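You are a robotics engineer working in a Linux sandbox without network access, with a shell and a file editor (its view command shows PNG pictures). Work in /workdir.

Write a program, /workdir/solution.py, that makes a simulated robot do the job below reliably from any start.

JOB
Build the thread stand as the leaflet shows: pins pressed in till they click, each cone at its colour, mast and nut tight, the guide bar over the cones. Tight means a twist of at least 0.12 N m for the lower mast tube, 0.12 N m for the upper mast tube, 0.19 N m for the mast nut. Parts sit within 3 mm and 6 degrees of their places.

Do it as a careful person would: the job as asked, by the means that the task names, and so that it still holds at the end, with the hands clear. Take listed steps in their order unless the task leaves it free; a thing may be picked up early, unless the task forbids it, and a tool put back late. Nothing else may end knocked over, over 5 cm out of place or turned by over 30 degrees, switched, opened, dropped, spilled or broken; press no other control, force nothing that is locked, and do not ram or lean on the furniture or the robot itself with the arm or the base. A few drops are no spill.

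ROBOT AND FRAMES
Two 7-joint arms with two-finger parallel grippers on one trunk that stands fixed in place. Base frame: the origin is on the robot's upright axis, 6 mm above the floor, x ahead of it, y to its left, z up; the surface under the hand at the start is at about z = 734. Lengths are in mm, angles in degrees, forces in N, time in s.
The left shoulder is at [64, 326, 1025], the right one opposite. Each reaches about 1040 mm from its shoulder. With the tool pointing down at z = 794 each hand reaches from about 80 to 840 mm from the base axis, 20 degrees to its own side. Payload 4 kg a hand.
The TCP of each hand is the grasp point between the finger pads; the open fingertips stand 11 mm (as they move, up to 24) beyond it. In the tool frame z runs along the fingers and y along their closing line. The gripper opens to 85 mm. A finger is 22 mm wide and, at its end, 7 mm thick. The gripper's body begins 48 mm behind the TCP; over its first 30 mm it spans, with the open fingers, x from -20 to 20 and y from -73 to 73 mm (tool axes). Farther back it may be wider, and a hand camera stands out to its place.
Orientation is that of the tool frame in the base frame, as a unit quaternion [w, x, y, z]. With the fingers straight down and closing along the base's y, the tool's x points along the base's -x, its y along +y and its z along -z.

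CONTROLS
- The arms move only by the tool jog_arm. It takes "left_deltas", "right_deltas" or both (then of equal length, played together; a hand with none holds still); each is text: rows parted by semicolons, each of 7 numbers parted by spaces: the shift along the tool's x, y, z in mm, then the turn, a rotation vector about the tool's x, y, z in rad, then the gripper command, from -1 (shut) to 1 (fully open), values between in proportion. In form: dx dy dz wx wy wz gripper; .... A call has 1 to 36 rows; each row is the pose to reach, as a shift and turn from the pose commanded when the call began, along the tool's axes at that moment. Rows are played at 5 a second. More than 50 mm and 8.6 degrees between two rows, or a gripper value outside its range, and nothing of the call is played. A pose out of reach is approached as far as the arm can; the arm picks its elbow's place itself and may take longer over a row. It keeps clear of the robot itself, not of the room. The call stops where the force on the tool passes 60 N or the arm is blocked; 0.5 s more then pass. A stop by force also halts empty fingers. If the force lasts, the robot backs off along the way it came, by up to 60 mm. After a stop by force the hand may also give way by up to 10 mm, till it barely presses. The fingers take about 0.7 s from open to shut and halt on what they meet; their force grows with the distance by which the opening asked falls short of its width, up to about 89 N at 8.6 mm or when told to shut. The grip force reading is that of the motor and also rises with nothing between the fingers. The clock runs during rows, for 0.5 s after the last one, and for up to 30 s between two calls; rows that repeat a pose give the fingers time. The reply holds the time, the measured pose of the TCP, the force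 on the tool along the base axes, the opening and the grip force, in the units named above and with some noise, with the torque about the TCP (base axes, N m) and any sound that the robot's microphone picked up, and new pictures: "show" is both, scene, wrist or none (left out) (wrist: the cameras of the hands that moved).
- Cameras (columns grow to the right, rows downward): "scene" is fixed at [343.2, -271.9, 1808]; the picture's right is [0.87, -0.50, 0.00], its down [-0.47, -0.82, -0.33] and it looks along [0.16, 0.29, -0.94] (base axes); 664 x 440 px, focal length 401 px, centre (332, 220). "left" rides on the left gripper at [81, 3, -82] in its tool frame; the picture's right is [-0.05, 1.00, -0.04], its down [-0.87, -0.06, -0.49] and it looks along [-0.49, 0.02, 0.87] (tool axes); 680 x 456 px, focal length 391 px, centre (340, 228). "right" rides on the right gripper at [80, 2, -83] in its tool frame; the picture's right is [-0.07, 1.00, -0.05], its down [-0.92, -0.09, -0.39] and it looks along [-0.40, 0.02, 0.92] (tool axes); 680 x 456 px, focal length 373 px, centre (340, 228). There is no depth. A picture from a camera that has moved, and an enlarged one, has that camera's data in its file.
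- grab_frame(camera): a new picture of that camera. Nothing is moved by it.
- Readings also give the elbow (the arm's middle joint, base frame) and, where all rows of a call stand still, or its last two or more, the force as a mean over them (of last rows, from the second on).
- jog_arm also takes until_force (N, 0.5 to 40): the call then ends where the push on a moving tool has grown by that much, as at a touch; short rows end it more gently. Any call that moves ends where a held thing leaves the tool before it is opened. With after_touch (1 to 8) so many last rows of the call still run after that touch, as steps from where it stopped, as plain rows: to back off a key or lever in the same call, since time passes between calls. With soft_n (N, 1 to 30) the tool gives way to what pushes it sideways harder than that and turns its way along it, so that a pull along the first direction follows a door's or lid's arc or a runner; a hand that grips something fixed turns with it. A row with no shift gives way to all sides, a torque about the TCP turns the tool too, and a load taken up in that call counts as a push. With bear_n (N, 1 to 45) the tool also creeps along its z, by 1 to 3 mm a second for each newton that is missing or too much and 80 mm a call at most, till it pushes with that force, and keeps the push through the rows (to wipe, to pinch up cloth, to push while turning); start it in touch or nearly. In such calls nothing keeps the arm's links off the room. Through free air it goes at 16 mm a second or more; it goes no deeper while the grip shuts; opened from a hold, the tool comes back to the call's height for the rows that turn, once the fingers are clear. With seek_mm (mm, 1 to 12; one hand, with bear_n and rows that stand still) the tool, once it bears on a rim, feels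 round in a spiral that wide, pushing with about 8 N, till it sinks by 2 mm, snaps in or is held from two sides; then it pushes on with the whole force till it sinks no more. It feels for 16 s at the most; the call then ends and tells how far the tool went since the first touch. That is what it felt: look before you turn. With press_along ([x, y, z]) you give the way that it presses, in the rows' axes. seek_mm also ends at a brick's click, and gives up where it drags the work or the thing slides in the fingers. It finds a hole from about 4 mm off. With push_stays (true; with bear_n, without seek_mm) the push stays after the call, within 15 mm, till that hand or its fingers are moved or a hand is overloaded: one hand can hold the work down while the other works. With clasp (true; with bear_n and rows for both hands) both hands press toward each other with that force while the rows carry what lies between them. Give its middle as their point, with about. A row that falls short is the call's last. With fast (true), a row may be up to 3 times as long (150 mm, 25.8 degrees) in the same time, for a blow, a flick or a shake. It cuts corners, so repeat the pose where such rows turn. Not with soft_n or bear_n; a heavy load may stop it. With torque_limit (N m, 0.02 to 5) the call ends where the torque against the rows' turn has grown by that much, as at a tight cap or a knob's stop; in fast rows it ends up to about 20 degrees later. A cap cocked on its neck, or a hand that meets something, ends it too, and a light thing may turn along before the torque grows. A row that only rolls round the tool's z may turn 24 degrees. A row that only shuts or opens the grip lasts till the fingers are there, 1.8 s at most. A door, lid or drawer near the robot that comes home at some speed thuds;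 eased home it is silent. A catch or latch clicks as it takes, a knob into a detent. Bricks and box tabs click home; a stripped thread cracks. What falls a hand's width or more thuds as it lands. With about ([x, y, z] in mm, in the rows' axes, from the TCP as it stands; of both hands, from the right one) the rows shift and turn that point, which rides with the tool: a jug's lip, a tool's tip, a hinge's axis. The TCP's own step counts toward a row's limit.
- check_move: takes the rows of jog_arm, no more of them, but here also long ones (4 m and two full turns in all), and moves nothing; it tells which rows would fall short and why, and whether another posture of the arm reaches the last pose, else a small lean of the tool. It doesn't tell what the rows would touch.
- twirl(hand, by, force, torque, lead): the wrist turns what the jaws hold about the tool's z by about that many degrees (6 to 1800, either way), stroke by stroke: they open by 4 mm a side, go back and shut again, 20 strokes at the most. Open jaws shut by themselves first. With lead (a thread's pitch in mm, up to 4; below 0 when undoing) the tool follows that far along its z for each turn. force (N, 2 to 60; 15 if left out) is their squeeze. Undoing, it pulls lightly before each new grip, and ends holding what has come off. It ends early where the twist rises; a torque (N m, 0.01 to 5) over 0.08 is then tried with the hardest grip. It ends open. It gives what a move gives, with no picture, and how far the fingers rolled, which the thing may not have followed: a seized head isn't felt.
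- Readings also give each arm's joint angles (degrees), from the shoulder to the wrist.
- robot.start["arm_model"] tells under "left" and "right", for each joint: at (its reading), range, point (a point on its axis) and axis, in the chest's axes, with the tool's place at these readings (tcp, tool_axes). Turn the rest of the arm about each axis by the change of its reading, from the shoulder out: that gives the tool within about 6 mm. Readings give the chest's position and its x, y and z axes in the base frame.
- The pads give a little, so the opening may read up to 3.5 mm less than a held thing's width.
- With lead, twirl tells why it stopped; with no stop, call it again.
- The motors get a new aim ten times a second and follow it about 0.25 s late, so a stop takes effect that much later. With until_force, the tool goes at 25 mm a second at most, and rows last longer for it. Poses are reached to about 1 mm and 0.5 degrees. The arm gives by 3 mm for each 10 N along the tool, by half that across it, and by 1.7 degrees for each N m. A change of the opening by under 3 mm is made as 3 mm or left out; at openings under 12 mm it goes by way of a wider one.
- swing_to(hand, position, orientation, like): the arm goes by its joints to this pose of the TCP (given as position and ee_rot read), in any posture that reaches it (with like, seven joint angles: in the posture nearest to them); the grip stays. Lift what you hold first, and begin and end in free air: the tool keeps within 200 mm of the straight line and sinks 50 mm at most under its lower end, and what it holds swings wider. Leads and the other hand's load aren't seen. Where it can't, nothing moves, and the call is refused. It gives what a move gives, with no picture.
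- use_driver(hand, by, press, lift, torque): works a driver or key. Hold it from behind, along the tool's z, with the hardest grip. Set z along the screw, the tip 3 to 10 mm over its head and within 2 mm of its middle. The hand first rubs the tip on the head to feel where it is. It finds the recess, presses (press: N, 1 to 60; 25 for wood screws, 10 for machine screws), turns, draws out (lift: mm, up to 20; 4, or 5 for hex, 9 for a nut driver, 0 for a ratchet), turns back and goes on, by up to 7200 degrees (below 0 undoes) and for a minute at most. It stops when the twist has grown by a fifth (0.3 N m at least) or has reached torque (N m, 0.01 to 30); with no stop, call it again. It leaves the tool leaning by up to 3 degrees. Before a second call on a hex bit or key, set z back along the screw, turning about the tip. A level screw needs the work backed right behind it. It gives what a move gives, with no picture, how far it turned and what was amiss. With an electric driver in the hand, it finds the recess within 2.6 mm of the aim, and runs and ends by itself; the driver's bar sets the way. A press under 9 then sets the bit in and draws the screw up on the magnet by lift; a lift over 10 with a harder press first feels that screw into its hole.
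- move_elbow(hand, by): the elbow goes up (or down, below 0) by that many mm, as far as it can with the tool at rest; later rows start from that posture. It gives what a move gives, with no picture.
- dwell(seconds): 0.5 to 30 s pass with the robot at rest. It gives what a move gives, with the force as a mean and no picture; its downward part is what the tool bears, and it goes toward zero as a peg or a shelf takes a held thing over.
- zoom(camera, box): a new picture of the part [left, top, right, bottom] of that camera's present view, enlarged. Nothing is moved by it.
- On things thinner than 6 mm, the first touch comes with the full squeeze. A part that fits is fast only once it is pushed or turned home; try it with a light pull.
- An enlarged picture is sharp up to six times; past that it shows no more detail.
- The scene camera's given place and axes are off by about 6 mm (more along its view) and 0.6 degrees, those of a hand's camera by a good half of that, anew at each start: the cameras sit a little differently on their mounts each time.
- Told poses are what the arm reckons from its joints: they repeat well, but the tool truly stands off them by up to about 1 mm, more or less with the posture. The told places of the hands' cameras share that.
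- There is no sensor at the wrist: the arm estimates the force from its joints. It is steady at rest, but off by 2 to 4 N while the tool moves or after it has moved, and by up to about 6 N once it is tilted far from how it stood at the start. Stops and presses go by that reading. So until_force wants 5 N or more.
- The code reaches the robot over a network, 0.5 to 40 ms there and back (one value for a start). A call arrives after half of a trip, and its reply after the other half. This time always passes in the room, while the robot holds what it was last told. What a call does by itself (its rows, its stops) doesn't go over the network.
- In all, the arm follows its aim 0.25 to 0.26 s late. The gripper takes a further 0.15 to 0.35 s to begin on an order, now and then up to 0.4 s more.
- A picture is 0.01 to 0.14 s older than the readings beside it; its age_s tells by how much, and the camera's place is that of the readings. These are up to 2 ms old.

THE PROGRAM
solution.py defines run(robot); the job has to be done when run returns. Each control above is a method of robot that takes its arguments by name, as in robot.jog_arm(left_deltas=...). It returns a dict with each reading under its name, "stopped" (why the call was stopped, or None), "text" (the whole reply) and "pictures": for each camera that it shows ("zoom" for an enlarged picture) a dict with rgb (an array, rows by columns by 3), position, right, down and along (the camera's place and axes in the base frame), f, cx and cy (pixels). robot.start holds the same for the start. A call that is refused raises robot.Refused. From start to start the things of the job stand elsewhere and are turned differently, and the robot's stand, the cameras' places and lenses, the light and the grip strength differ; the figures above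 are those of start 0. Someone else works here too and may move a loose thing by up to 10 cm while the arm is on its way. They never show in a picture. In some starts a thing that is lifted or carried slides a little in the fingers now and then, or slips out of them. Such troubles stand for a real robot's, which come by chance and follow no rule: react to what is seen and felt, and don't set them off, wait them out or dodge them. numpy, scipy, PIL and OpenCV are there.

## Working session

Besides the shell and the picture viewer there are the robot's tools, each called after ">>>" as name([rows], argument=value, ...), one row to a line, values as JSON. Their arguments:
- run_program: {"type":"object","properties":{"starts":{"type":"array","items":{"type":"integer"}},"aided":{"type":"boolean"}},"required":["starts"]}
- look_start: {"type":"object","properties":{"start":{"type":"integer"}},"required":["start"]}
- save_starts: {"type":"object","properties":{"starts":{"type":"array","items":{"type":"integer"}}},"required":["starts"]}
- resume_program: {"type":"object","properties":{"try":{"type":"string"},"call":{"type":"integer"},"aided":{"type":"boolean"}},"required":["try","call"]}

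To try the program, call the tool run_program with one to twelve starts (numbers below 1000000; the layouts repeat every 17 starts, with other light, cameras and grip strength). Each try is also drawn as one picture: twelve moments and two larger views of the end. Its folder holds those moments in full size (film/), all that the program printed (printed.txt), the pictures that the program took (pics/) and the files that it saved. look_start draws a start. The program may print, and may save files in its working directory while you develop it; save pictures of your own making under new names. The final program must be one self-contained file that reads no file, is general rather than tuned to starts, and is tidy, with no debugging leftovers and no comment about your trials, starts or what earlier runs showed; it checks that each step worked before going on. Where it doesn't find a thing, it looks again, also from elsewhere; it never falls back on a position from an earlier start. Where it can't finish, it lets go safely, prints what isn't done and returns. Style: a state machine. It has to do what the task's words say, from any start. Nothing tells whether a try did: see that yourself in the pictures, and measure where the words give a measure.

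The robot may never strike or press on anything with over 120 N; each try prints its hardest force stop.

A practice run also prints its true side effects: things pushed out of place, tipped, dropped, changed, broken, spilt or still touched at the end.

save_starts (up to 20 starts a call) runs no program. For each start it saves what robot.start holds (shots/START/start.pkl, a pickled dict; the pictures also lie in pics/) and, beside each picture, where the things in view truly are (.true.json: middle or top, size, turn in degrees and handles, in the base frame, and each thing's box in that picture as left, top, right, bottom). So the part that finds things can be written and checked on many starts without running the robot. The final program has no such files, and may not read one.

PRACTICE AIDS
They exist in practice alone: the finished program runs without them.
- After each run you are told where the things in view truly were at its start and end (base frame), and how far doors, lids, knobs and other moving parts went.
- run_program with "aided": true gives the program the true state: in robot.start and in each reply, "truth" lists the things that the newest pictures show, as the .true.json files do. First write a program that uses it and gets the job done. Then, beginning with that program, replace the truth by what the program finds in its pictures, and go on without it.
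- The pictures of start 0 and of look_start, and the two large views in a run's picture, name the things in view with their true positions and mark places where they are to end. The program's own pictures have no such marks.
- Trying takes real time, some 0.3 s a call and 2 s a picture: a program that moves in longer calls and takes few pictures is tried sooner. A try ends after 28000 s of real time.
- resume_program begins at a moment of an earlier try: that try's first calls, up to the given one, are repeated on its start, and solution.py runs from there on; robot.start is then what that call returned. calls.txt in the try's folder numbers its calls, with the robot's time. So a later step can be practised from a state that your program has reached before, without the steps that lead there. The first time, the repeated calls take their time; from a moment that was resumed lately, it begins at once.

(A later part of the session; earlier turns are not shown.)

View /workdir/v/m_scene0.png

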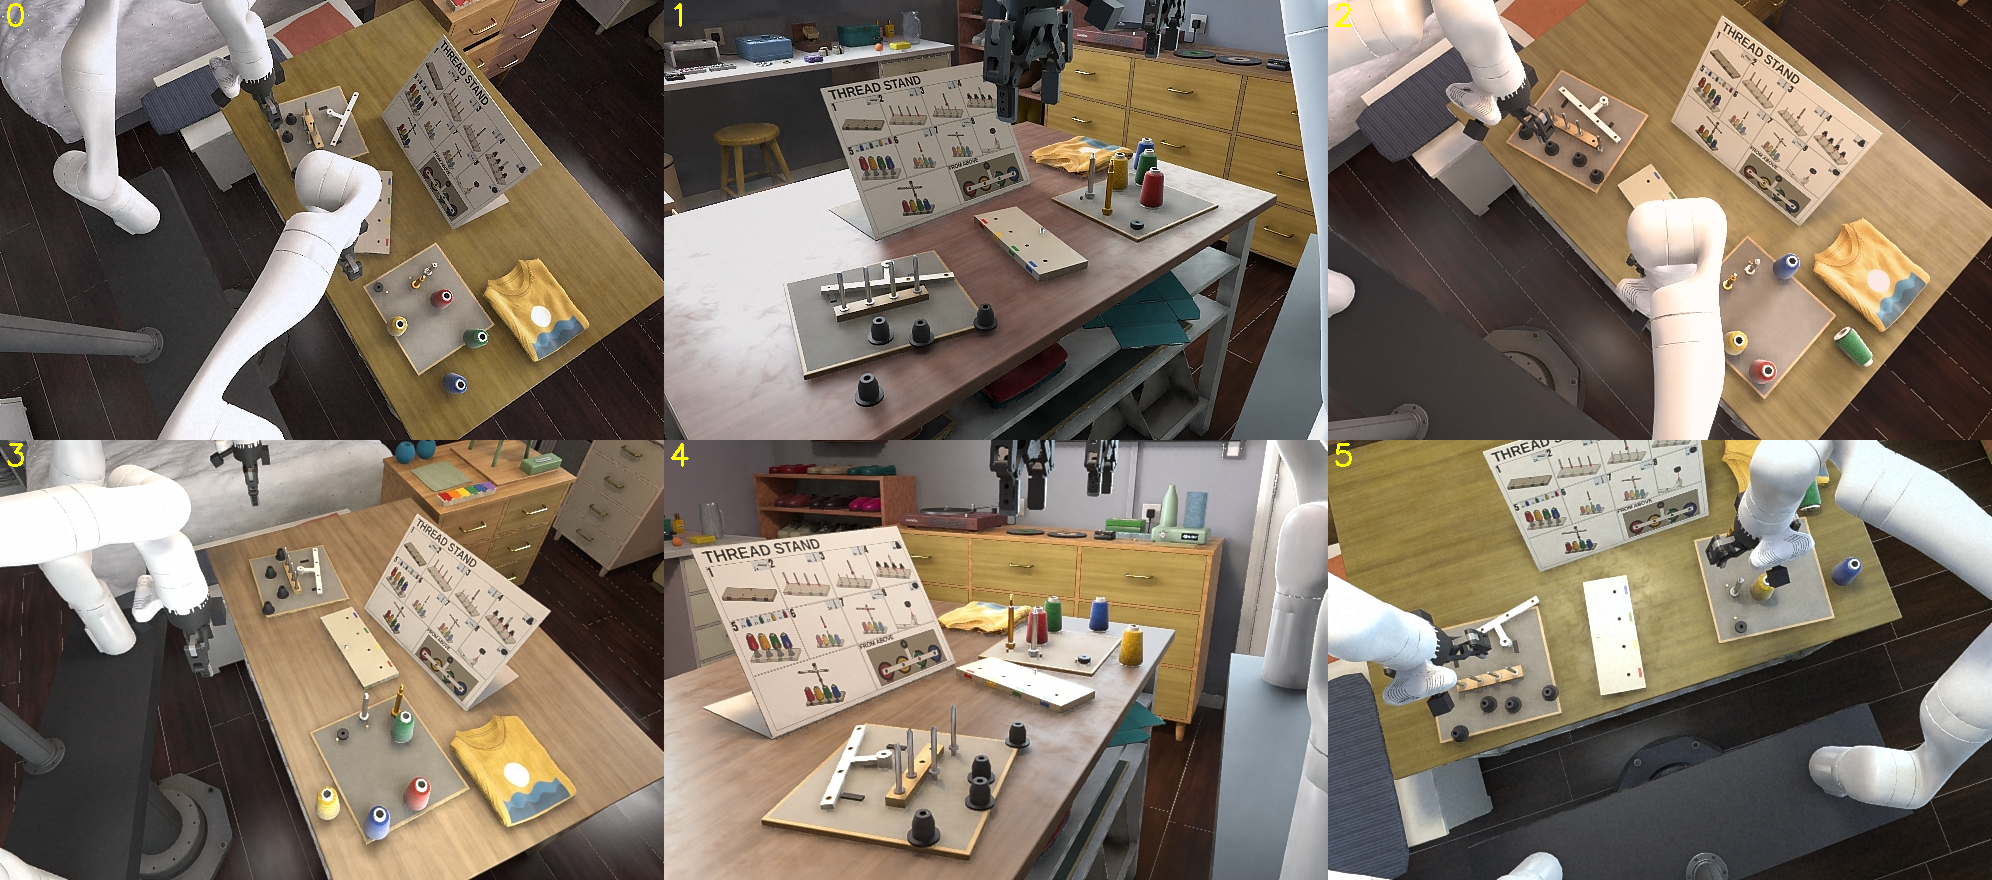

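View /workdir/v/m_scene1.png

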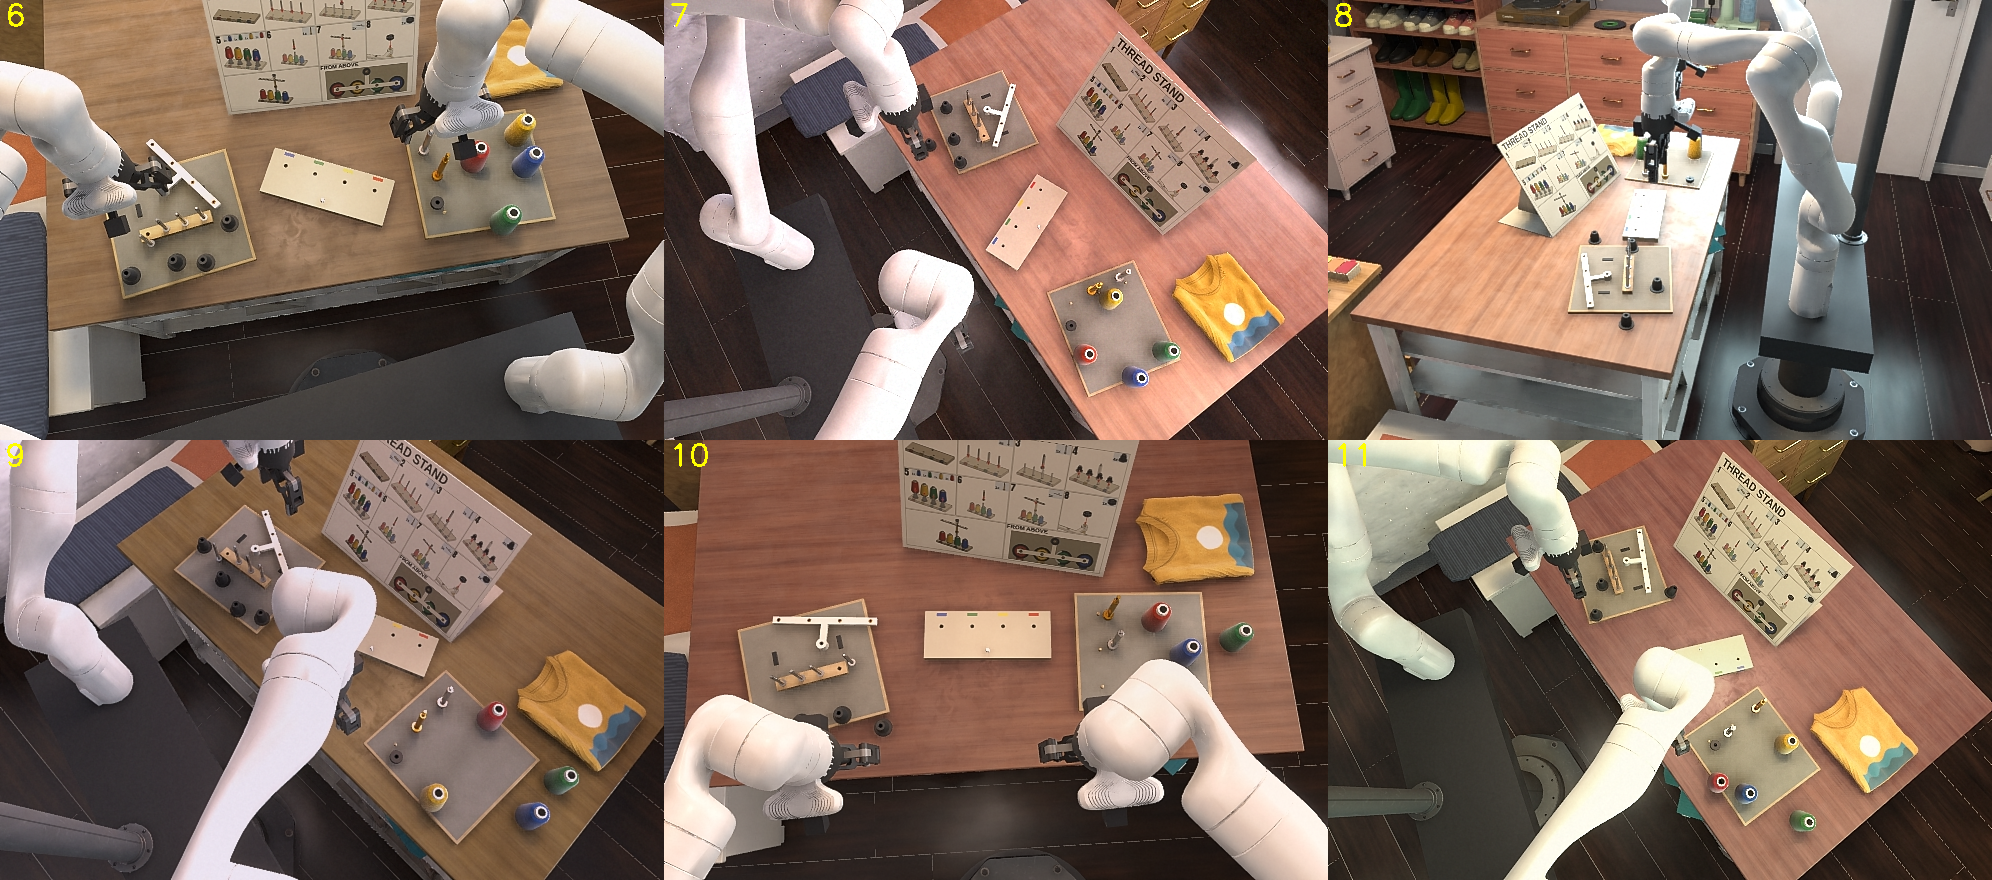

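View /workdir/v/m_scene2.png

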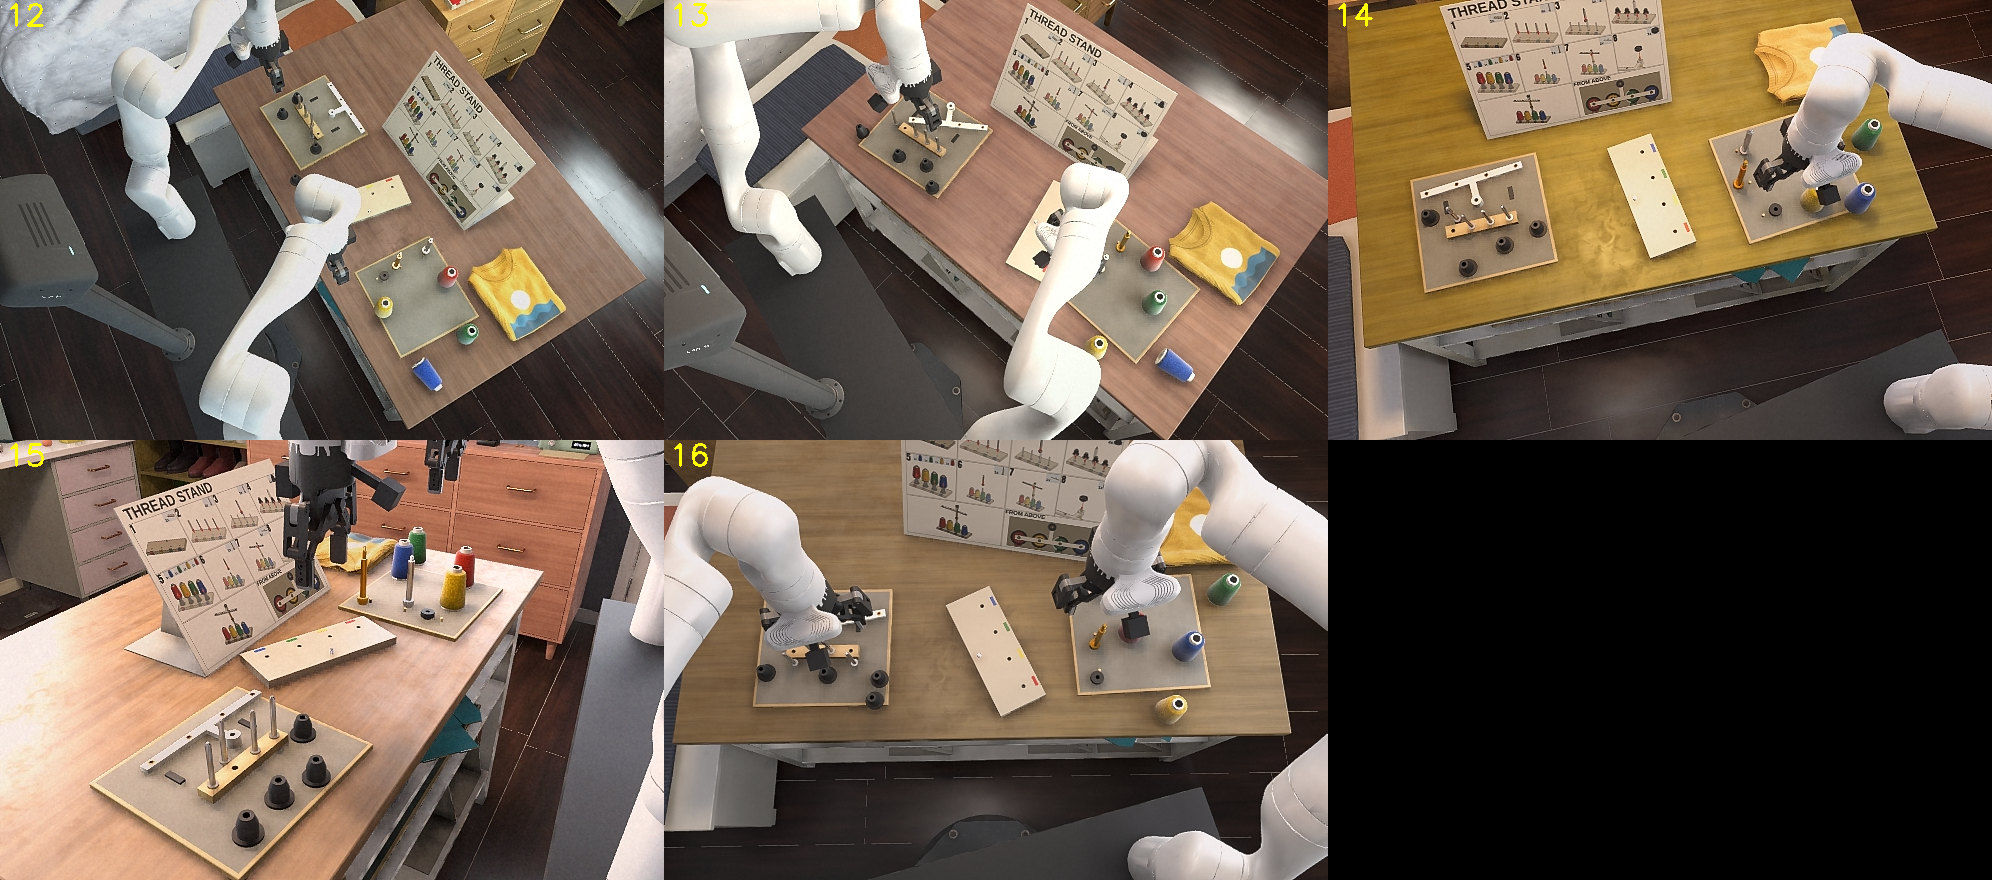

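```bash
cd /workdir && cat > solution.py <<'E'
import numpy as np
from PIL import Image
def run(robot):
    def z(cam, box, name):
        r = robot.zoom(camera=cam, box=box)
        p = r['pictures']['zoom']
        print(name, {k:(v.shape if k=='rgb' else v) for k,v in p.items()})
        Image.fromarray(p['rgb']).save(name+'.png')
        return r
    r = z('scene',[20,80,320,300],'leaf')
    print(r['text']); print(r.keys())
    z('scene',[30,100,170,180],'leaf12')
    z('scene',[155,90,275,170],'leaf34')
    z('scene',[50,150,190,240],'leaf56')
    z('scene',[170,135,290,225],'leaf78')
    z('scene',[100,200,220,290],'leaf9')
    z('scene',[190,180,310,260],'leaf10')
    z('scene',[140,250,380,420],'tray1')
    z('scene',[320,140,500,260],'tray2')
    z('scene',[280,190,440,290],'base')
    print(dir(robot))
E
```

```text
(no output)
```

>>> run_program(starts=[4], aided=true)

```text
start 4: the program ran to its end; ended at 2 s after 10 calls; force stops 0; side effects: none; picture: runs/003_start4/film.png
truly, at the start (base frame, mm): thread stand base middle [513.0, -94.0, 753.0], turned 158.0 degrees; cone holder middle [454.0, 382.0, 763.0], turned -98.0 degrees; red thread cone middle [565.0, -333.0, 790.0], turned -71.0 degrees; cone holder middle [425.0, 298.0, 763.0], turned -20.0 degrees; yellow thread cone middle [353.0, -301.0, 781.0], turned 33.0 degrees; cone holder middle [446.0, 247.0, 763.0], turned -51.0 degrees; green thread cone middle [564.0, -442.0, 790.0], turned -5.0 degrees; cone holder middle [438.0, 134.0, 763.0], turned 94.0 degrees; blue thread cone middle [470.0, -524.0, 781.0], turned -19.0 degrees; thread guide bar middle [600.0, 274.0, 755.0], turned 114.0 degrees; spool pin middle [514.0, 331.0, 787.0], turned -43.0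 degrees; spool pin middle [520.0, 294.0, 787.0], turned 39.0 degrees; spool pin middle [499.0, 271.0, 785.0], turned 81.0 degrees; spool pin middle [506.0, 203.0, 785.0], turned 38.0 degrees; lower mast tube middle [543.0, -245.0, 800.0], turned 13.0 degrees; upper mast tube middle [606.0, -276.0, 808.0], turned 146.0 degrees
truly, at the end (base frame, mm): thread stand base middle [513.0, -94.0, 753.0], turned 158.0 degrees; cone holder middle [454.0, 382.0, 763.0], turned -98.0 degrees; red thread cone middle [565.0, -333.0, 790.0], turned -71.0 degrees; cone holder middle [425.0, 298.0, 763.0], turned -20.0 degrees; yellow thread cone middle [353.0, -301.0, 781.0], turned 33.0 degrees; cone holder middle [446.0, 247.0, 763.0], turned -51.0 degrees; green thread cone middle [564.0, -442.0, 790.0], turned -5.0 degrees; cone holder middle [438.0, 134.0, 763.0], turned 94.0 degrees; blue thread cone middle [470.0, -524.0, 781.0], turned -19.0 degrees; thread guide bar middle [600.0, 274.0, 755.0], turned 114.0 degrees; spool pin middle [514.0, 331.0, 787.0], turned -43.0 degrees; spool pin middle [520.0, 294.0, 787.0], turned 39.0 degrees; spool pin middle [499.0, 271.0, 785.0], turned 81.0 degrees; spool pin middle [506.0, 203.0, 785.0], turned 38.0 degrees; lower mast tube middle [543.0, -245.0, 800.0], turned 13.0 degrees; upper mast tube middle [606.0, -276.0, 808.0], turned 146.0 degrees
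   ]), 'down': array([-0.1231,  0.2993, -0.9462]), 'along': array([ 0.3599, -0.8751, -0.3237]), 'f': 3196.3, 'cx': 975.5, 'cy': 715.0, 'age_s': 0.09, 'rgb': (440, 664, 3)}
leaf56 {'position': array([ 186.8,  845.1, 1134.6]), 'right': array([-0.9248, -0.3803,  0.    ]), 'down': array([-0.1231,  0.2993, -0.9462]), 'along': array([ 0.3599, -0.8751, -0.3237]), 'f': 2756.3, 'cx': 1337.5, 'cy': 338.6, 'age_s': 0.089, 'rgb': (440, 664, 3)}
leaf78 {'position': array([ 186.8,  845.1, 1134.6]), 'right': array([-0.9248, -0.3803,  0.    ]), 'down': array([-0.1231,  0.2993, -0.9462]), 'along': array([ 0.3599, -0.8751, -0.3237]), 'f': 2841.2, 'cx': 830.7, 'cy': 415.6, 'age_s': 0.079, 'rgb': (440, 664, 3)}
leaf9 {'position': array([ 186.8,  845.1, 1134.6]), 'right': array([-0.9248, -0.3803,  0.    ]), 'down': array([-0.1231,  0.2993, -0.9462]), 'along': array([ 0.3599, -0.8751, -0.3237]), 'f': 2841.2, 'cx': 1172.9, 'cy': 97.8, 'age_s': 0.088, 'rgb': (440, 664, 3)}
leaf10 {'position': array([ 186.8,  845.1, 1134.6]), 'right': array([-0.9248, -0.3803,  0.    ]), 'down': array([-0.1231,  0.2993, -0.9462]), 'along': array([ 0.3599, -0.8751, -0.3237]), 'f': 3196.3, 'cx': 783.0, 'cy': 220.0, 'age_s': 0.077, 'rgb': (440, 664, 3)}
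tray1 {'position': array([ 186.8,  845.1, 1134.6]), 'right': array([-0.9248, -0.3803,  0.    ]), 'down': array([-0.1231,  0.2993, -0.9462]), 'along': array([ 0.3599, -0.8751, -0.3237]), 'f': 1504.2, 'cx': 518.4, 'cy': -77.6, 'age_s': 0.067, 'rgb': (440, 664, 3)}
tray2 {'position': array([ 186.8,  845.1, 1134.6]), 'right': array([-0.9248, -0.3803,  0.    ]), 'down': array([-0.1231,  0.2993, -0.9462]), 'along': array([ 0.3599, -0.8751, -0.3237]), 'f': 2130.9, 'cx': 46.0, 'cy': 293.3, 'age_s': 0.066, 'rgb': (440, 664, 3)}
base {'position': array([ 186.8,  845.1, 1134.6]), 'right': array([-0.9248, -0.3803,  0.    ]), 'down': array([-0.1231,  0.2993, -0.9462]), 'along': array([ 0.3599, -0.8751, -0.3237]), 'f': 2411.8, 'cx': 215.8, 'cy': 137.0, 'age_s': 0.066, 'rgb': (440, 664, 3)}
['Refused', '__class__', '__copy__', '__deepcopy__', '__delattr__', '__dict__', '__dir__', '__doc__', '__eq__', '__firstlineno__', '__format__', '__ge__', '__getattr__', '__getattribute__', '__getstate__', '__gt__', '__hash__', '__init__', '__init_subclass__', '__le__', '__lt__', '__module__', '__ne__', '__new__', '__reduce__', '__reduce_ex__', '__repr__', '__setattr__', '__sizeof__', '__static_attributes__', '__str__', '__subclasshook__', '__weakref__', '_answer', '_n', 'start']
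```

```bash
cd /workdir; ls -R runs/003_start4; cat runs/003_start4/calls.txt; head -c 2500 runs/003_start4/printed.txt
```

```text
runs/003_start4:
base.png
calls.txt
film
film.png
leaf.png
leaf10.png
leaf12.png
leaf34.png
leaf56.png
leaf78.png
leaf9.png
pics
printed.txt
solution.py
tray1.png
tray2.png

runs/003_start4/film:
00_0s.png
01_0s.png
02_0s.png
03_0s.png
04_0s.png
05_0s.png
06_2s.png
07_2s.png
08_2s.png
09_2s.png
10_2s.png
11_2s.png

runs/003_start4/pics:
000_left.json
000_left.png
000_right.json
000_right.png
000_scene.json
000_scene.png
001_zoom.json
001_zoom.png
002_zoom.json
002_zoom.png
003_zoom.json
003_zoom.png
004_zoom.json
004_zoom.png
005_zoom.json
005_zoom.png
006_zoom.json
006_zoom.png
007_zoom.json
007_zoom.png
008_zoom.json
008_zoom.png
009_zoom.json
009_zoom.png
010_zoom.json
010_zoom.png
1 0.1 s zoom
2 0.2 s zoom
3 0.5 s zoom
4 0.7 s zoom
5 0.8 s zoom
6 1.1 s zoom
7 1.2 s zoom
8 1.4 s zoom
9 1.6 s zoom
10 1.8 s zoom
leaf {'position': array([ 186.8,  845.1, 1134.6]), 'right': array([-0.9248, -0.3803,  0.    ]), 'down': array([-0.1231,  0.2993, -0.9462]), 'along': array([ 0.3599, -0.8751, -0.3237]), 'f': 1162.3, 'cx': 656.0, 'cy': 280.0, 'age_s': 0.081, 'rgb': (440, 664, 3)}
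2.00 times; it has an f, cx and cy of its own
dict_keys(['stopped', 'text', '2.00 times; it has an f, cx and cy of its own', 'truth', 'pictures'])
leaf12 {'position': array([ 186.8,  845.1, 1134.6]), 'right': array([-0.9248, -0.3803,  0.    ]), 'down': array([-0.1231,  0.2993, -0.9462]), 'along': array([ 0.3599, -0.8751, -0.3237]), 'f': 2756.3, 'cx': 1432.3, 'cy': 599.4, 'age_s': 0.08, 'rgb': (440, 664, 3)}
leaf34 {'position': array([ 186.8,  845.1, 1134.6]), 'right': array([-0.9248, -0.3803,  0.    ]), 'down': array([-0.1231,  0.2993, -0.9462]), 'along': array([ 0.3599, -0.8751, -0.3237]), 'f': 3196.3, 'cx': 975.5, 'cy': 715.0, 'age_s': 0.09, 'rgb': (440, 664, 3)}
leaf56 {'position': array([ 186.8,  845.1, 1134.6]), 'right': array([-0.9248, -0.3803,  0.    ]), 'down': array([-0.1231,  0.2993, -0.9462]), 'along': array([ 0.3599, -0.8751, -0.3237]), 'f': 2756.3, 'cx': 1337.5, 'cy': 338.6, 'age_s': 0.089, 'rgb': (440, 664, 3)}
leaf78 {'position': array([ 186.8,  845.1, 1134.6]), 'right': array([-0.9248, -0.3803,  0.    ]), 'down': array([-0.1231,  0.2993, -0.9462]), 'along': array([ 0.3599, -0.8751, -0.3237]), 'f': 2841.2, 'cx': 830.7, 'cy': 415.6, 'age_s': 0.079, 'rgb': (440, 664, 3)}
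leaf9 {'position': array([ 186.8,  845.1, 1134.6]), 'right': array([-0.9248, -0.3803,  0.    ]), 'down': array([-0.1231,  0.2993, -0.9462]), 'along': array([ 0.3599, -0.8751, -0.3237]), 'f': 2841.2, 'cx': 1172.9, 'cy': 97.8, 'age_s': 0.088, 'rgb': (440, 664, 3)}
leaf10 {'position': array([ 186.8,  845.1, 1134.6]), 'right': array([-0.9248, -0.3803,  0.    ]), 'down': array([-0.1231,  0.2993, -0.9462]), 'along': array([ 0.3599, -0.8751, -0.3237]), 'f': 3196.3, 'cx': 783.0, 'cy': 220.0, 'age_s': 0.077, 'rgb': (440, 664, 3)}
tray1 {'position': array([ 186.8,  845.1, 1134.6]), 'right': array([-0.9248, -0.3803,  0.    ]), 'down': array([-0.1231,  0.2993, -0.9462]), 'along': array([ 0.3599, -0.8751, -0.3237]), 'f': 1504.2, 'cx': 518.4, 'cy': -77.6, 'age_s': 0.067, 'rgb': (440, 664, 3)}
tray2 {'position': array([ 186.8,  845.1, 1134.6]), 'right': array([-0.9248, -0.3803,  0.    ]), 'down': array([-0.1231,  0.2993, -0.9462]), 'along': array([ 0.3599, -0.8751, -0.3237]), 'f': 2130.9, 'cx': 46.0, 'cy': 293.3, 'age_s': 0.066, 'rgb'
```

```bash
cd /workdir && cat > dev/tile.py <<'E'
#!/usr/bin/env python3
"""tile.py out cols scale files..."""
import sys,os,numpy as np,cv2
out,cols,sc=sys.argv[1],int(sys.argv[2]),float(sys.argv[3])
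ims=[]
for f in sys.argv[4:]:
    i=cv2.imread(f)
    if sc!=1: i=cv2.resize(i,None,fx=sc,fy=sc,interpolation=cv2.INTER_AREA if sc<1 else cv2.INTER_CUBIC)
    cv2.putText(i,os.path.basename(f)[:-4],(3,14),0,0.5,(0,255,255),1)
    ims.append(i)
H=max(i.shape[0] for i in ims);W=max(i.shape[1] for i in ims)
rows=(len(ims)+cols-1)//cols
o=np.zeros((rows*H,cols*W,3),np.uint8)
for k,i in enumerate(ims): o[k//cols*H:k//cols*H+i.shape[0],k%cols*W:k%cols*W+i.shape[1]]=i
cv2.imwrite(out,o)
E
chmod +x dev/tile.py; R=runs/003_start4; dev/tile.py v/a.png 3 1 $R/leaf12.png $R/leaf34.png $R/leaf56.png $R/leaf78.png $R/leaf9.png $R/leaf10.png;  dev/tile.py v/b.png 3 1 $R/tray1.png $R/tray2.png $R/base.png
```

```text
(no output)
```

View /workdir/v/a.png

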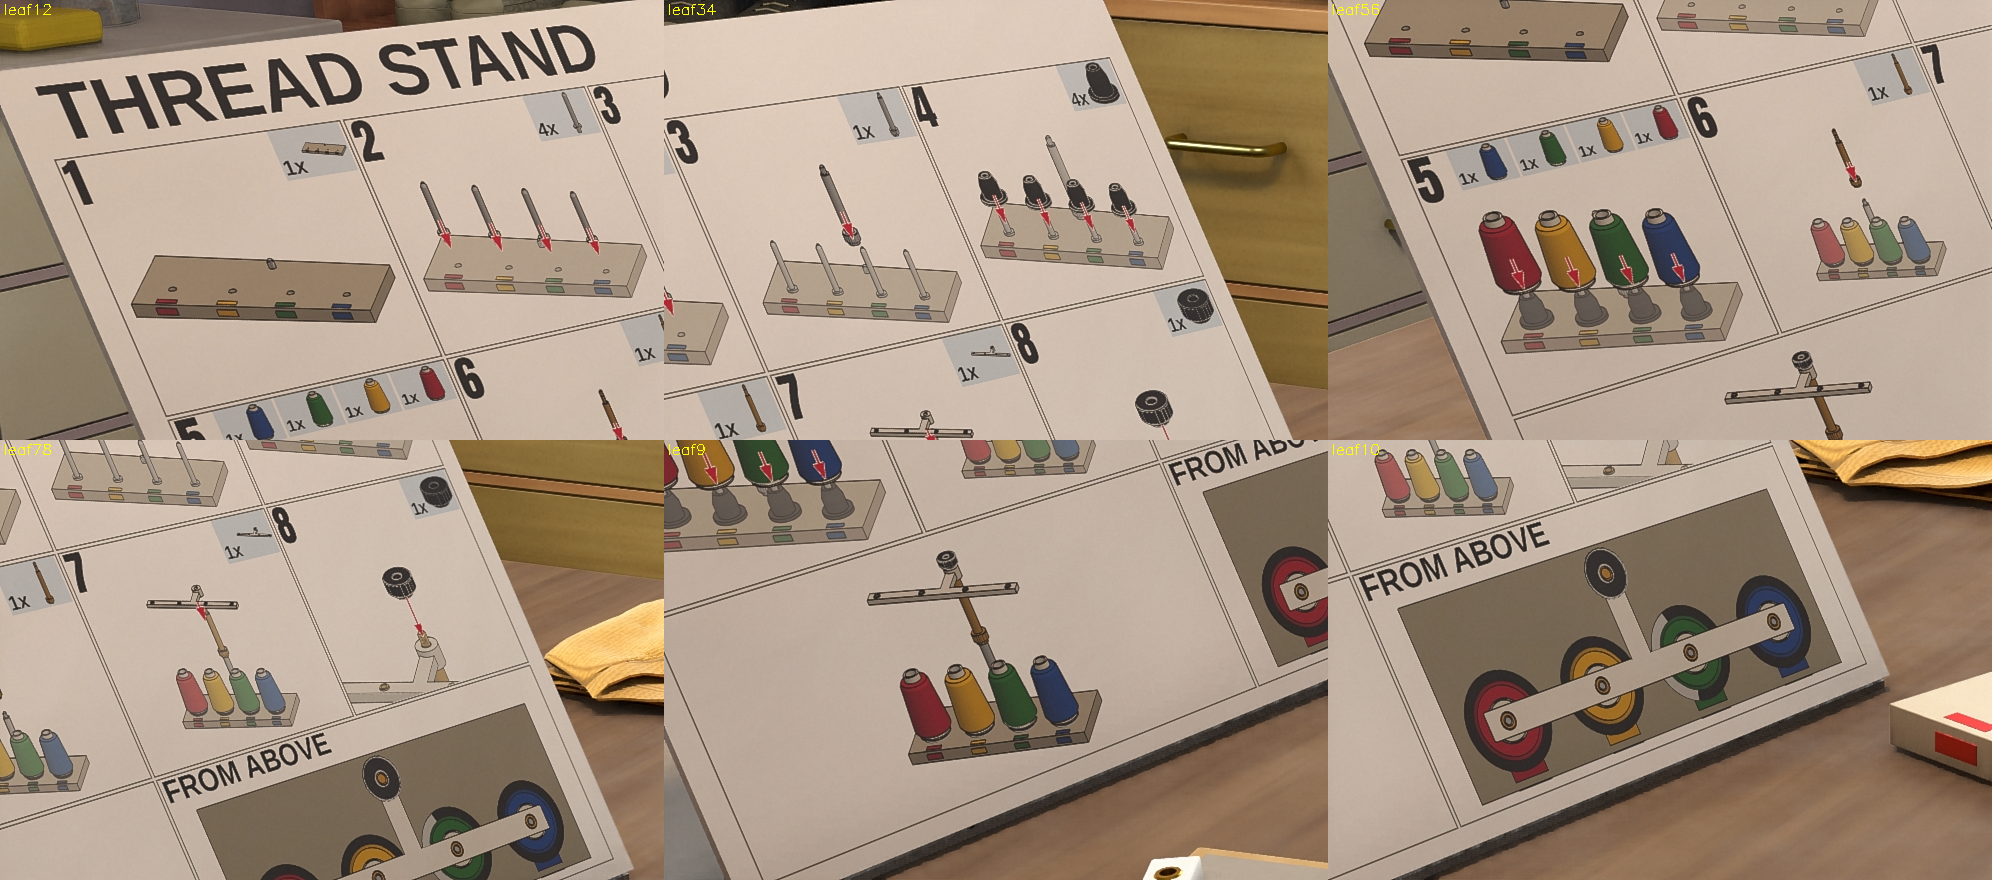

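View /workdir/v/b.png

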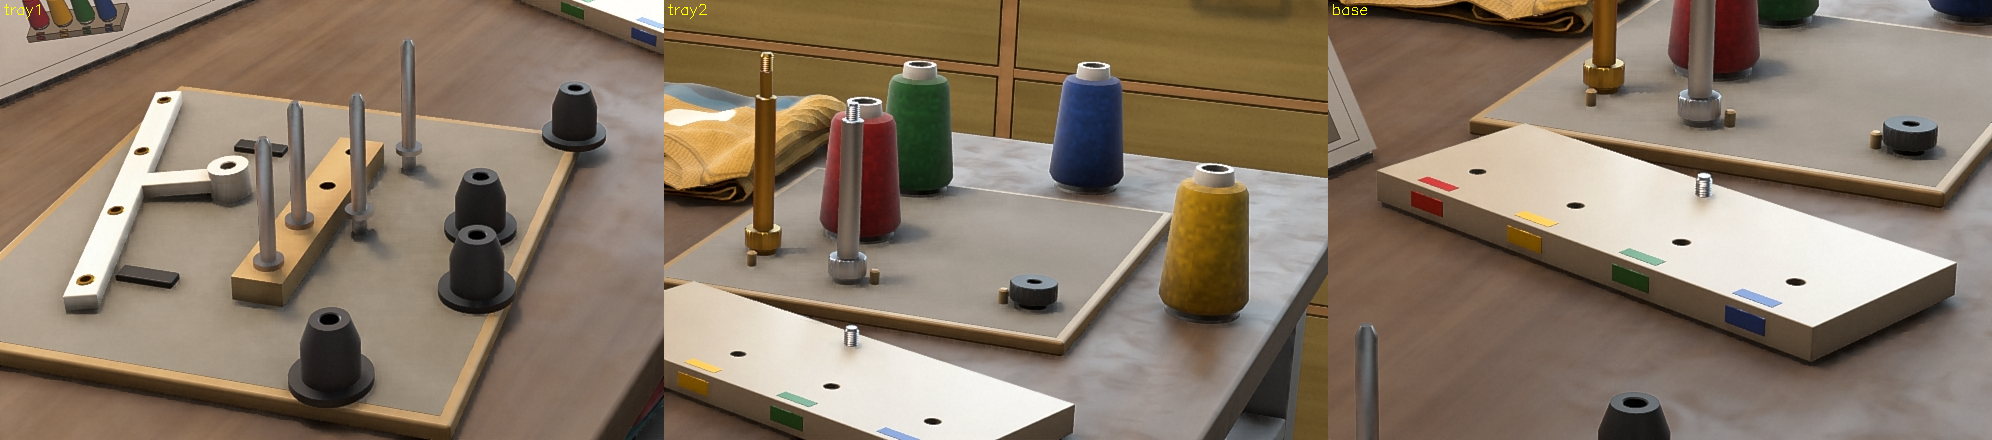

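>>> save_starts(starts=[17,18,19,20,21,22,23,24,25,26,27,28,29,30,31,32,33,34,35,36])

```text
shots/17: start.pkl, pics/000_scene.true.json, pics/000_right.true.json, pics/000_left.true.json
shots/18: start.pkl, pics/000_scene.true.json, pics/000_right.true.json, pics/000_left.true.json
shots/19: start.pkl, pics/000_scene.true.json, pics/000_right.true.json, pics/000_left.true.json
shots/20: start.pkl, pics/000_scene.true.json, pics/000_right.true.json, pics/000_left.true.json
shots/21: start.pkl, pics/000_scene.true.json, pics/000_right.true.json, pics/000_left.true.json
shots/22: start.pkl, pics/000_scene.true.json, pics/000_right.true.json, pics/000_left.true.json
shots/23: start.pkl, pics/000_scene.true.json, pics/000_right.true.json, pics/000_left.true.json
shots/24: start.pkl, pics/000_scene.true.json, pics/000_right.true.json, pics/000_left.true.json
shots/25: start.pkl, pics/000_scene.true.json, pics/000_right.true.json, pics/000_left.true.json
shots/26: start.pkl, pics/000_scene.true.json, pics/000_right.true.json, pics/000_left.true.json
shots/27: start.pkl, pics/000_scene.true.json, pics/000_right.true.json, pics/000_left.true.json
shots/28: start.pkl, pics/000_scene.true.json, pics/000_right.true.json, pics/000_left.true.json
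shots/29: start.pkl, pics/000_scene.true.json, pics/000_right.true.json, pics/000_left.true.json
shots/30: start.pkl, pics/000_scene.true.json, pics/000_right.true.json, pics/000_left.true.json
shots/31: start.pkl, pics/000_scene.true.json, pics/000_right.true.json, pics/000_left.true.json
shots/32: start.pkl, pics/000_scene.true.json, pics/000_right.true.json, pics/000_left.true.json
shots/33: start.pkl, pics/000_scene.true.json, pics/000_right.true.json, pics/000_left.true.json
shots/34: start.pkl, pics/000_scene.true.json, pics/000_right.true.json, pics/000_left.true.json
shots/35: start.pkl, pics/000_scene.true.json, pics/000_right.true.json, pics/000_left.true.json
shots/36: start.pkl, pics/000_scene.true.json, pics/000_right.true.json, pics/000_left.true.json
```

>>> save_starts(starts=[37,38,39,40,41,42,43,44,45,46,47,48,49,50,51,52,53,54,55,56])

```text
shots/37: start.pkl, pics/000_scene.true.json, pics/000_right.true.json, pics/000_left.true.json
shots/38: start.pkl, pics/000_scene.true.json, pics/000_right.true.json, pics/000_left.true.json
shots/39: start.pkl, pics/000_scene.true.json, pics/000_right.true.json, pics/000_left.true.json
shots/40: start.pkl, pics/000_scene.true.json, pics/000_right.true.json, pics/000_left.true.json
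shots/41: start.pkl, pics/000_scene.true.json, pics/000_right.true.json, pics/000_left.true.json
shots/42: start.pkl, pics/000_scene.true.json, pics/000_right.true.json, pics/000_left.true.json
shots/43: start.pkl, pics/000_scene.true.json, pics/000_right.true.json, pics/000_left.true.json
shots/44: start.pkl, pics/000_scene.true.json, pics/000_right.true.json, pics/000_left.true.json
shots/45: start.pkl, pics/000_scene.true.json, pics/000_right.true.json, pics/000_left.true.json
shots/46: start.pkl, pics/000_scene.true.json, pics/000_right.true.json, pics/000_left.true.json
shots/47: start.pkl, pics/000_scene.true.json, pics/000_right.true.json, pics/000_left.true.json
shots/48: start.pkl, pics/000_scene.true.json, pics/000_right.true.json, pics/000_left.true.json
shots/49: start.pkl, pics/000_scene.true.json, pics/000_right.true.json, pics/000_left.true.json
shots/50: start.pkl, pics/000_scene.true.json, pics/000_right.true.json, pics/000_left.true.json
shots/51: start.pkl, pics/000_scene.true.json, pics/000_right.true.json, pics/000_left.true.json
shots/52: start.pkl, pics/000_scene.true.json, pics/000_right.true.json, pics/000_left.true.json
shots/53: start.pkl, pics/000_scene.true.json, pics/000_right.true.json, pics/000_left.true.json
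shots/54: start.pkl, pics/000_scene.true.json, pics/000_right.true.json, pics/000_left.true.json
shots/55: start.pkl, pics/000_scene.true.json, pics/000_right.true.json, pics/000_left.true.json
shots/56: start.pkl, pics/000_scene.true.json, pics/000_right.true.json, pics/000_left.true.json
```

```bash
cd /workdir; cat > dev/summ.py <<'E'
import json,pickle,sys,os
import numpy as np
S=sorted([int(s) for s in os.listdir('/workdir/shots')],key=lambda s:(s%17,s))
if len(sys.argv)>1: S=[s for s in S if s>=int(sys.argv[1])]
for s in S:
    t=json.load(open(f'/workdir/shots/{s}/pics/000_scene.true.json'))['things']
    o=f'{s%17:2d} {s:3d} n{len(t)}'
    for x in sorted(t,key=lambda x:x['name'],reverse=True):
        n=x['name'].replace(' thread cone','').replace('thread ','').replace(' mast tube','')
        if 'base' in n or 'bar' in n or x['tilt'] or 'nut' in n:
            o+=f" {n.split()[-1]}{[int(v) for v in x['centre']]}".replace(', ',',')
            o+=f"y{x['yaw']:.0f}"
            if x['tilt']: o+=f"T{x['tilt']}"
            if 'base' in n: o+=f"L{x['size'][0]:.0f}"
    print(o)
E
python3 dev/summ.py
```

```text
 0   0 n16 base[641,28,747]y56L251 bar[705,352,749]y39T4
 0  17 n16 base[641,28,747]y56L251 bar[705,352,749]y39T4
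 0  34 n16 base[641,28,747]y56L251 bar[705,352,749]y39T4
 0  51 n16 base[641,28,747]y56L251 bar[705,352,749]y39T4
 1   1 n16 base[598,-135,744]y152L253 bar[716,109,747]y-134
 1  18 n16 base[598,-135,744]y152L253 bar[716,109,747]y-134 holder[501,125,752]y-39T22
 1  35 n16 base[598,-134,744]y152L253 bar[716,109,747]y-134 holder[504,124,753]y-39T27
 1  52 n16 base[598,-135,744]y152L253 bar[716,109,747]y-134 holder[503,124,752]y-40T26
 2   2 n16 base[634,-195,752]y69L262 bar[782,113,755]y-101 green[608,-713,760]y164T95
 2  19 n16 base[634,-195,752]y69L262 bar[782,113,755]y-101 green[605,-724,760]y164T95
 2  36 n16 base[634,-195,752]y69L262 bar[782,113,755]y-101 green[605,-724,760]y164T95
 2  53 n16 base[634,-195,752]y69L262 bar[782,113,755]y-101 green[607,-717,760]y164T95
 3   3 n16 base[714,194,763]y106L265 bar[621,519,766]y86T2
 3  20 n16 base[714,194,763]y106L265 bar[621,519,766]y86T2
 3  37 n16 base[714,194,763]y106L265 bar[621,519,766]y86T2
 3  54 n16 base[714,194,763]y106L265 bar[621,519,766]y86T2
 4   4 n16 base[513,-94,753]y158L254 bar[600,274,755]y114T4
 4  21 n16 base[513,-94,753]y158L254 bar[600,274,755]y114T4
 4  38 n16 base[513,-94,753]y158L254 bar[600,274,755]y114T4
 4  55 n16 base[513,-94,753]y158L254 bar[600,274,755]y114T4
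 5   5 n16 base[498,18,745]y-10L264 bar[585,257,747]y101T4 green[668,-520,763]y-63T76
 5  22 n16 base[498,18,745]y-10L264 bar[585,257,747]y101T4 green[666,-519,762]y-67T78
 5  39 n16 base[498,18,745]y-10L264 bar[585,257,747]y101T4 green[675,-518,765]y-64T72
 5  56 n16 base[498,18,745]y-10L264 bar[585,257,747]y101T4 green[670,-518,764]y-66T75
 6   6 n16 base[547,-64,752]y58L267 bar[644,248,755]y31T4
 6  23 n16 base[547,-64,752]y58L267 bar[644,248,755]y31T4
 6  40 n16 base[547,-64,752]y58L267 bar[644,248,755]y31T4
 7   7 n16 base[636,142,757]y-149L251 bar[698,467,760]y50T2
 7  24 n16 base[636,142,757]y-149L251 bar[698,467,760]y50T2
 7  41 n16 base[636,142,757]y-149L251 bar[698,467,760]y50T2
 8   8 n16 base[546,23,748]y97L265 bar[591,354,750]y113T4
 8  25 n16 base[546,23,748]y97L265 bar[591,354,750]y113T4
 8  42 n16 base[546,23,748]y97L265 bar[591,354,750]y113T4
 9   9 n16 base[602,93,752]y122L259 bar[518,434,755]y74T3
 9  26 n16 base[602,93,752]y122L259 bar[518,434,755]y74T3
 9  43 n16 base[602,93,752]y122L259 bar[518,434,755]y74T3
10  10 n16 base[717,16,751]y84L252 bar[756,342,753]y83T4
10  27 n16 base[717,16,751]y84L252 bar[756,342,753]y83T4
10  44 n16 base[717,16,751]y84L252 bar[756,342,753]y83T4
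11  11 n16 base[714,53,745]y-10L250 bar[661,406,747]y75T4 holder[721,274,753]y-75T27
11  28 n16 base[714,53,745]y-10L250 bar[661,406,747]y75T4 holder[721,274,753]y-75T27
11  45 n16 base[714,53,745]y-10L250 bar[661,406,747]y75T4 holder[721,274,753]y-75T28
12  12 n16 base[583,157,755]y175L257 bar[648,479,757]y95T4 blue[512,-356,763]y-151T95
12  29 n16 base[583,157,755]y175L257 bar[648,479,757]y95T4 blue[511,-362,763]y-157T95
12  46 n16 base[583,157,755]y175L257 bar[648,479,757]y95T4
13  13 n16 base[596,44,756]y26L256 bar[573,459,758]y-41T4 holder[353,549,762]y-5T17 blue[637,-392,764]y-145T95
13  30 n16 base[596,44,756]y26L256 bar[573,459,758]y-41T4 holder[353,549,762]y-5T17 blue[619,-411,764]y-154T95
13  47 n16 base[596,44,756]y26L256 bar[573,459,758]y-41T4 holder[353,549,762]y-5T17 blue[672,-385,764]y25T95
14  14 n16 base[639,-21,762]y0L265 bar[779,324,764]y88T4
14  31 n16 base[639,-21,762]y0L265 bar[780,324,764]y88T4
14  48 n16 base[639,-21,762]y0L265 bar[779,324,764]y88T4
15  15 n16 base[603,19,754]y60L268 bar[616,306,756]y80T4
15  32 n16 base[603,19,754]y60L268 bar[616,306,756]y80T4
15  49 n16 base[603,19,754]y60L268 bar[616,307,756]y80T4
16  16 n16 base[523,-157,745]y11L255 bar[686,142,748]y-93
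16  33 n16 base[523,-157,745]y11L255 bar[686,142,748]y-93 nut[413,-336,747]y60
16  50 n16 base[523,-157,745]y11L255 bar[686,142,748]y-93 nut[413,-336,747]y60
```

```bash
cd /workdir
cat > dev/lib0.py <<'E'
import time, pickle
import numpy as np, cv2
from scipy.spatial.transform import Rotation as Rot
def Rz(a): return Rot.from_euler('z',a,degrees=True).as_matrix()
def Ry(a): return Rot.from_euler('y',a,degrees=True).as_matrix()
def tool(yaw,tilt=0):
    """camera side (tool x) points to azimuth yaw; tilt>0 leans the fingers toward that side"""
    return Rz(yaw)@Ry(-tilt)@np.diag([1.,-1,-1])
LOG=[]
class Arm:
    def __init__(s,robot,side):
        s.robot=robot; s.side=side; s.take(robot.start); s.g=1.0 if s.w>80 else (-1 if s.gf>10 else s.w/42.5-1)
        y=s.R[:,1]; s.yaw=np.degrees(np.arctan2(y[0],-y[1])); s.tilt=np.degrees(np.arcsin(s.R[2,0]))
        if s.yaw<-120: s.yaw+=360
    def take(s,r):
        k=s.side+'_'
        s.r=r; s.p=np.array(r[k+'position']); q=r[k+'ee_rot']; s.R=Rot.from_quat([*q[1:],q[0]]).as_matrix()
        s.w=r[k+'width']; s.F=np.array(r[k+'wrist_force']); s.M=np.array(r[k+'moment']); s.q=np.array(r[k+'joint angles']); s.gf=r[k+'grip_force']
        return r
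    def show(s,tag=''):
        print(f"{tag} {s.side} t={s.r['time_s']} rt={time.time()-T0:.0f} p={s.p} w={s.w} gf={s.gf} F={s.F} M={s.M} q={s.q} el={s.r[s.side+'_elbow']} stop={s.r['stopped']}")
        ex=[l for l in s.r['text'].split('\n') if not l.startswith(('left_','right_','time_s','chest'))]
        if ex: print('    ',ex)
    def rows(s,poses,**kw):
        t=[]
        for p,R in poses:
            d=s.R.T@(p-s.p); w=Rot.from_matrix(s.R.T@R).as_rotvec()
            t.append(' '.join(f'{v:.4f}' for v in [*d,*w,s.g]))
        return s.take(s.robot.jog_arm(**{s.side+'_deltas':';'.join(t)},**kw))
    def go(s,p=None,yaw=None,tilt=None,step=40,**kw):
        p=s.p.copy() if p is None else np.array(p,float); yaw=s.yaw if yaw is None else yaw; tilt=s.tilt if tilt is None else tilt
        n=int(max(np.linalg.norm(p-s.p)/step,np.hypot(yaw-s.yaw,tilt-s.tilt)/7))+1
        P=[(s.p+(p-s.p)*u,tool(s.yaw+(yaw-s.yaw)*u,s.tilt+(tilt-s.tilt)*u)) for u in np.arange(1,n+1)/n]
        s.yaw,s.tilt=yaw,tilt
        while P:
            k=dict(kw)
            if len(P)>24: k.pop('show',None)
            r=s.rows(P[:24],**k); P=P[24:]
            if r['stopped']: break
        return r
    def still(s,n=1,**kw):
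        return s.take(s.robot.jog_arm(**{s.side+'_deltas':';'.join([f'0 0 0 0 0 0 {s.g:.4f}']*n)},**kw))
    def grip(s,w):
        s.g=float(np.clip(w/42.5-1,-1,1)); return s.still(1)
    def keep(s,pic,tag):
        d=dict(pic); d.update(tag=tag,side=s.side,p=s.p.copy(),R=s.R.copy(),w=s.w,q=s.q.copy()); LOG.append(d); return d
    def snap(s,tag):
        r=s.robot.grab_frame(camera=s.side); s.last=r; s.cam=r['pictures'][s.side]; d=s.keep(s.cam,tag); d['truth']=r.get('truth'); return d
    def camnow(s):
        c=dict(s.robot.start['pictures'][s.side]); k=s.side+'_'; q=s.robot.start[k+'ee_rot']
        M=s.R@Rot.from_quat([*q[1:],q[0]]).as_matrix().T
        c['position']=s.p+M@(c['position']-s.robot.start[k+'position'])
        for a in('right','down','along'): c[a]=M@c[a]
        return c
    def zoom(s,P,k,tag):
        u,v=proj(s.camnow(),P); w,h=340/k,228/k; u=np.clip(u,w,680-w); v=np.clip(v,h,456-h)
        r=s.robot.zoom(camera=s.side,box=[int(u-w),int(v-h),int(u+w),int(v+h)]); s.last=r
        d=s.keep(r['pictures']['zoom'],tag); d['truth']=r.get('truth'); return d
def szoom(robot,P,k,tag):
    c=robot.start['pictures']['scene']; u,v=proj(c,P); w,h=332/k,220/k; u=np.clip(u,w,664-w); v=np.clip(v,h,440-h)
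    r=robot.zoom(camera='scene',box=[int(u-w),int(v-h),int(u+w),int(v+h)]); d=dict(r['pictures']['zoom']); d['tag']=tag; d['truth']=r.get('truth'); LOG.append(d); return d
def proj(c,P):
    d=np.asarray(P,float)-c['position']; z=d@c['along']
    return np.stack([c['cx']+c['f']*(d@c['right'])/z,c['cy']+c['f']*(d@c['down'])/z],-1)
def things(t,name):
    t=t['things'] if isinstance(t,dict) else t
    return [x for x in t if name in x['name']]
T0=time.time()
def run(robot):
    np.set_printoptions(precision=2,suppress=True,linewidth=200)
    try: main(robot)
    finally: pickle.dump(LOG,open('log.pkl','wb'))
E
cat > dev/e1.py <<'E'
def main(robot):
    T=robot.start['truth']; print(str(T)[:300])
    L=Arm(robot,'left'); R=Arm(robot,'right')
    L.show(); R.show()
    for a in (L,R):
        for sg in (1,-1):
            print(a.side,sg,robot.check_move(**{a.side+'_deltas':f'0 0 0 0 0 {sg*1.5} 1;0 0 0 0 0 {sg*3} 1'})['text'])
    szoom(robot,L.p+[0,0,80],2,'grip_open')
    L.snap('L_open'); print(L.last['text'], list(L.last.keys()))
    L.zoom(L.p+L.R@[0,42,5],4,'L_tipR'); L.zoom(L.p+L.R@[0,-42,5],4,'L_tipL')
    L.grip(30); L.show(); L.snap('L_30')
    L.grip(0); L.show(); L.snap('L_0'); L.zoom(L.p+L.R@[0,0,20],4,'L_tip0')
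    L.grip(85); L.show()
    L.go(L.p+[0,100,0],yaw=L.yaw-20); L.show('yaw-20')
    R.go(R.p+[0,-150,0],yaw=R.yaw-20); R.show('yaw-20')
E
cat dev/lib0.py dev/e1.py > solution.py
```

```text
(no output)
```

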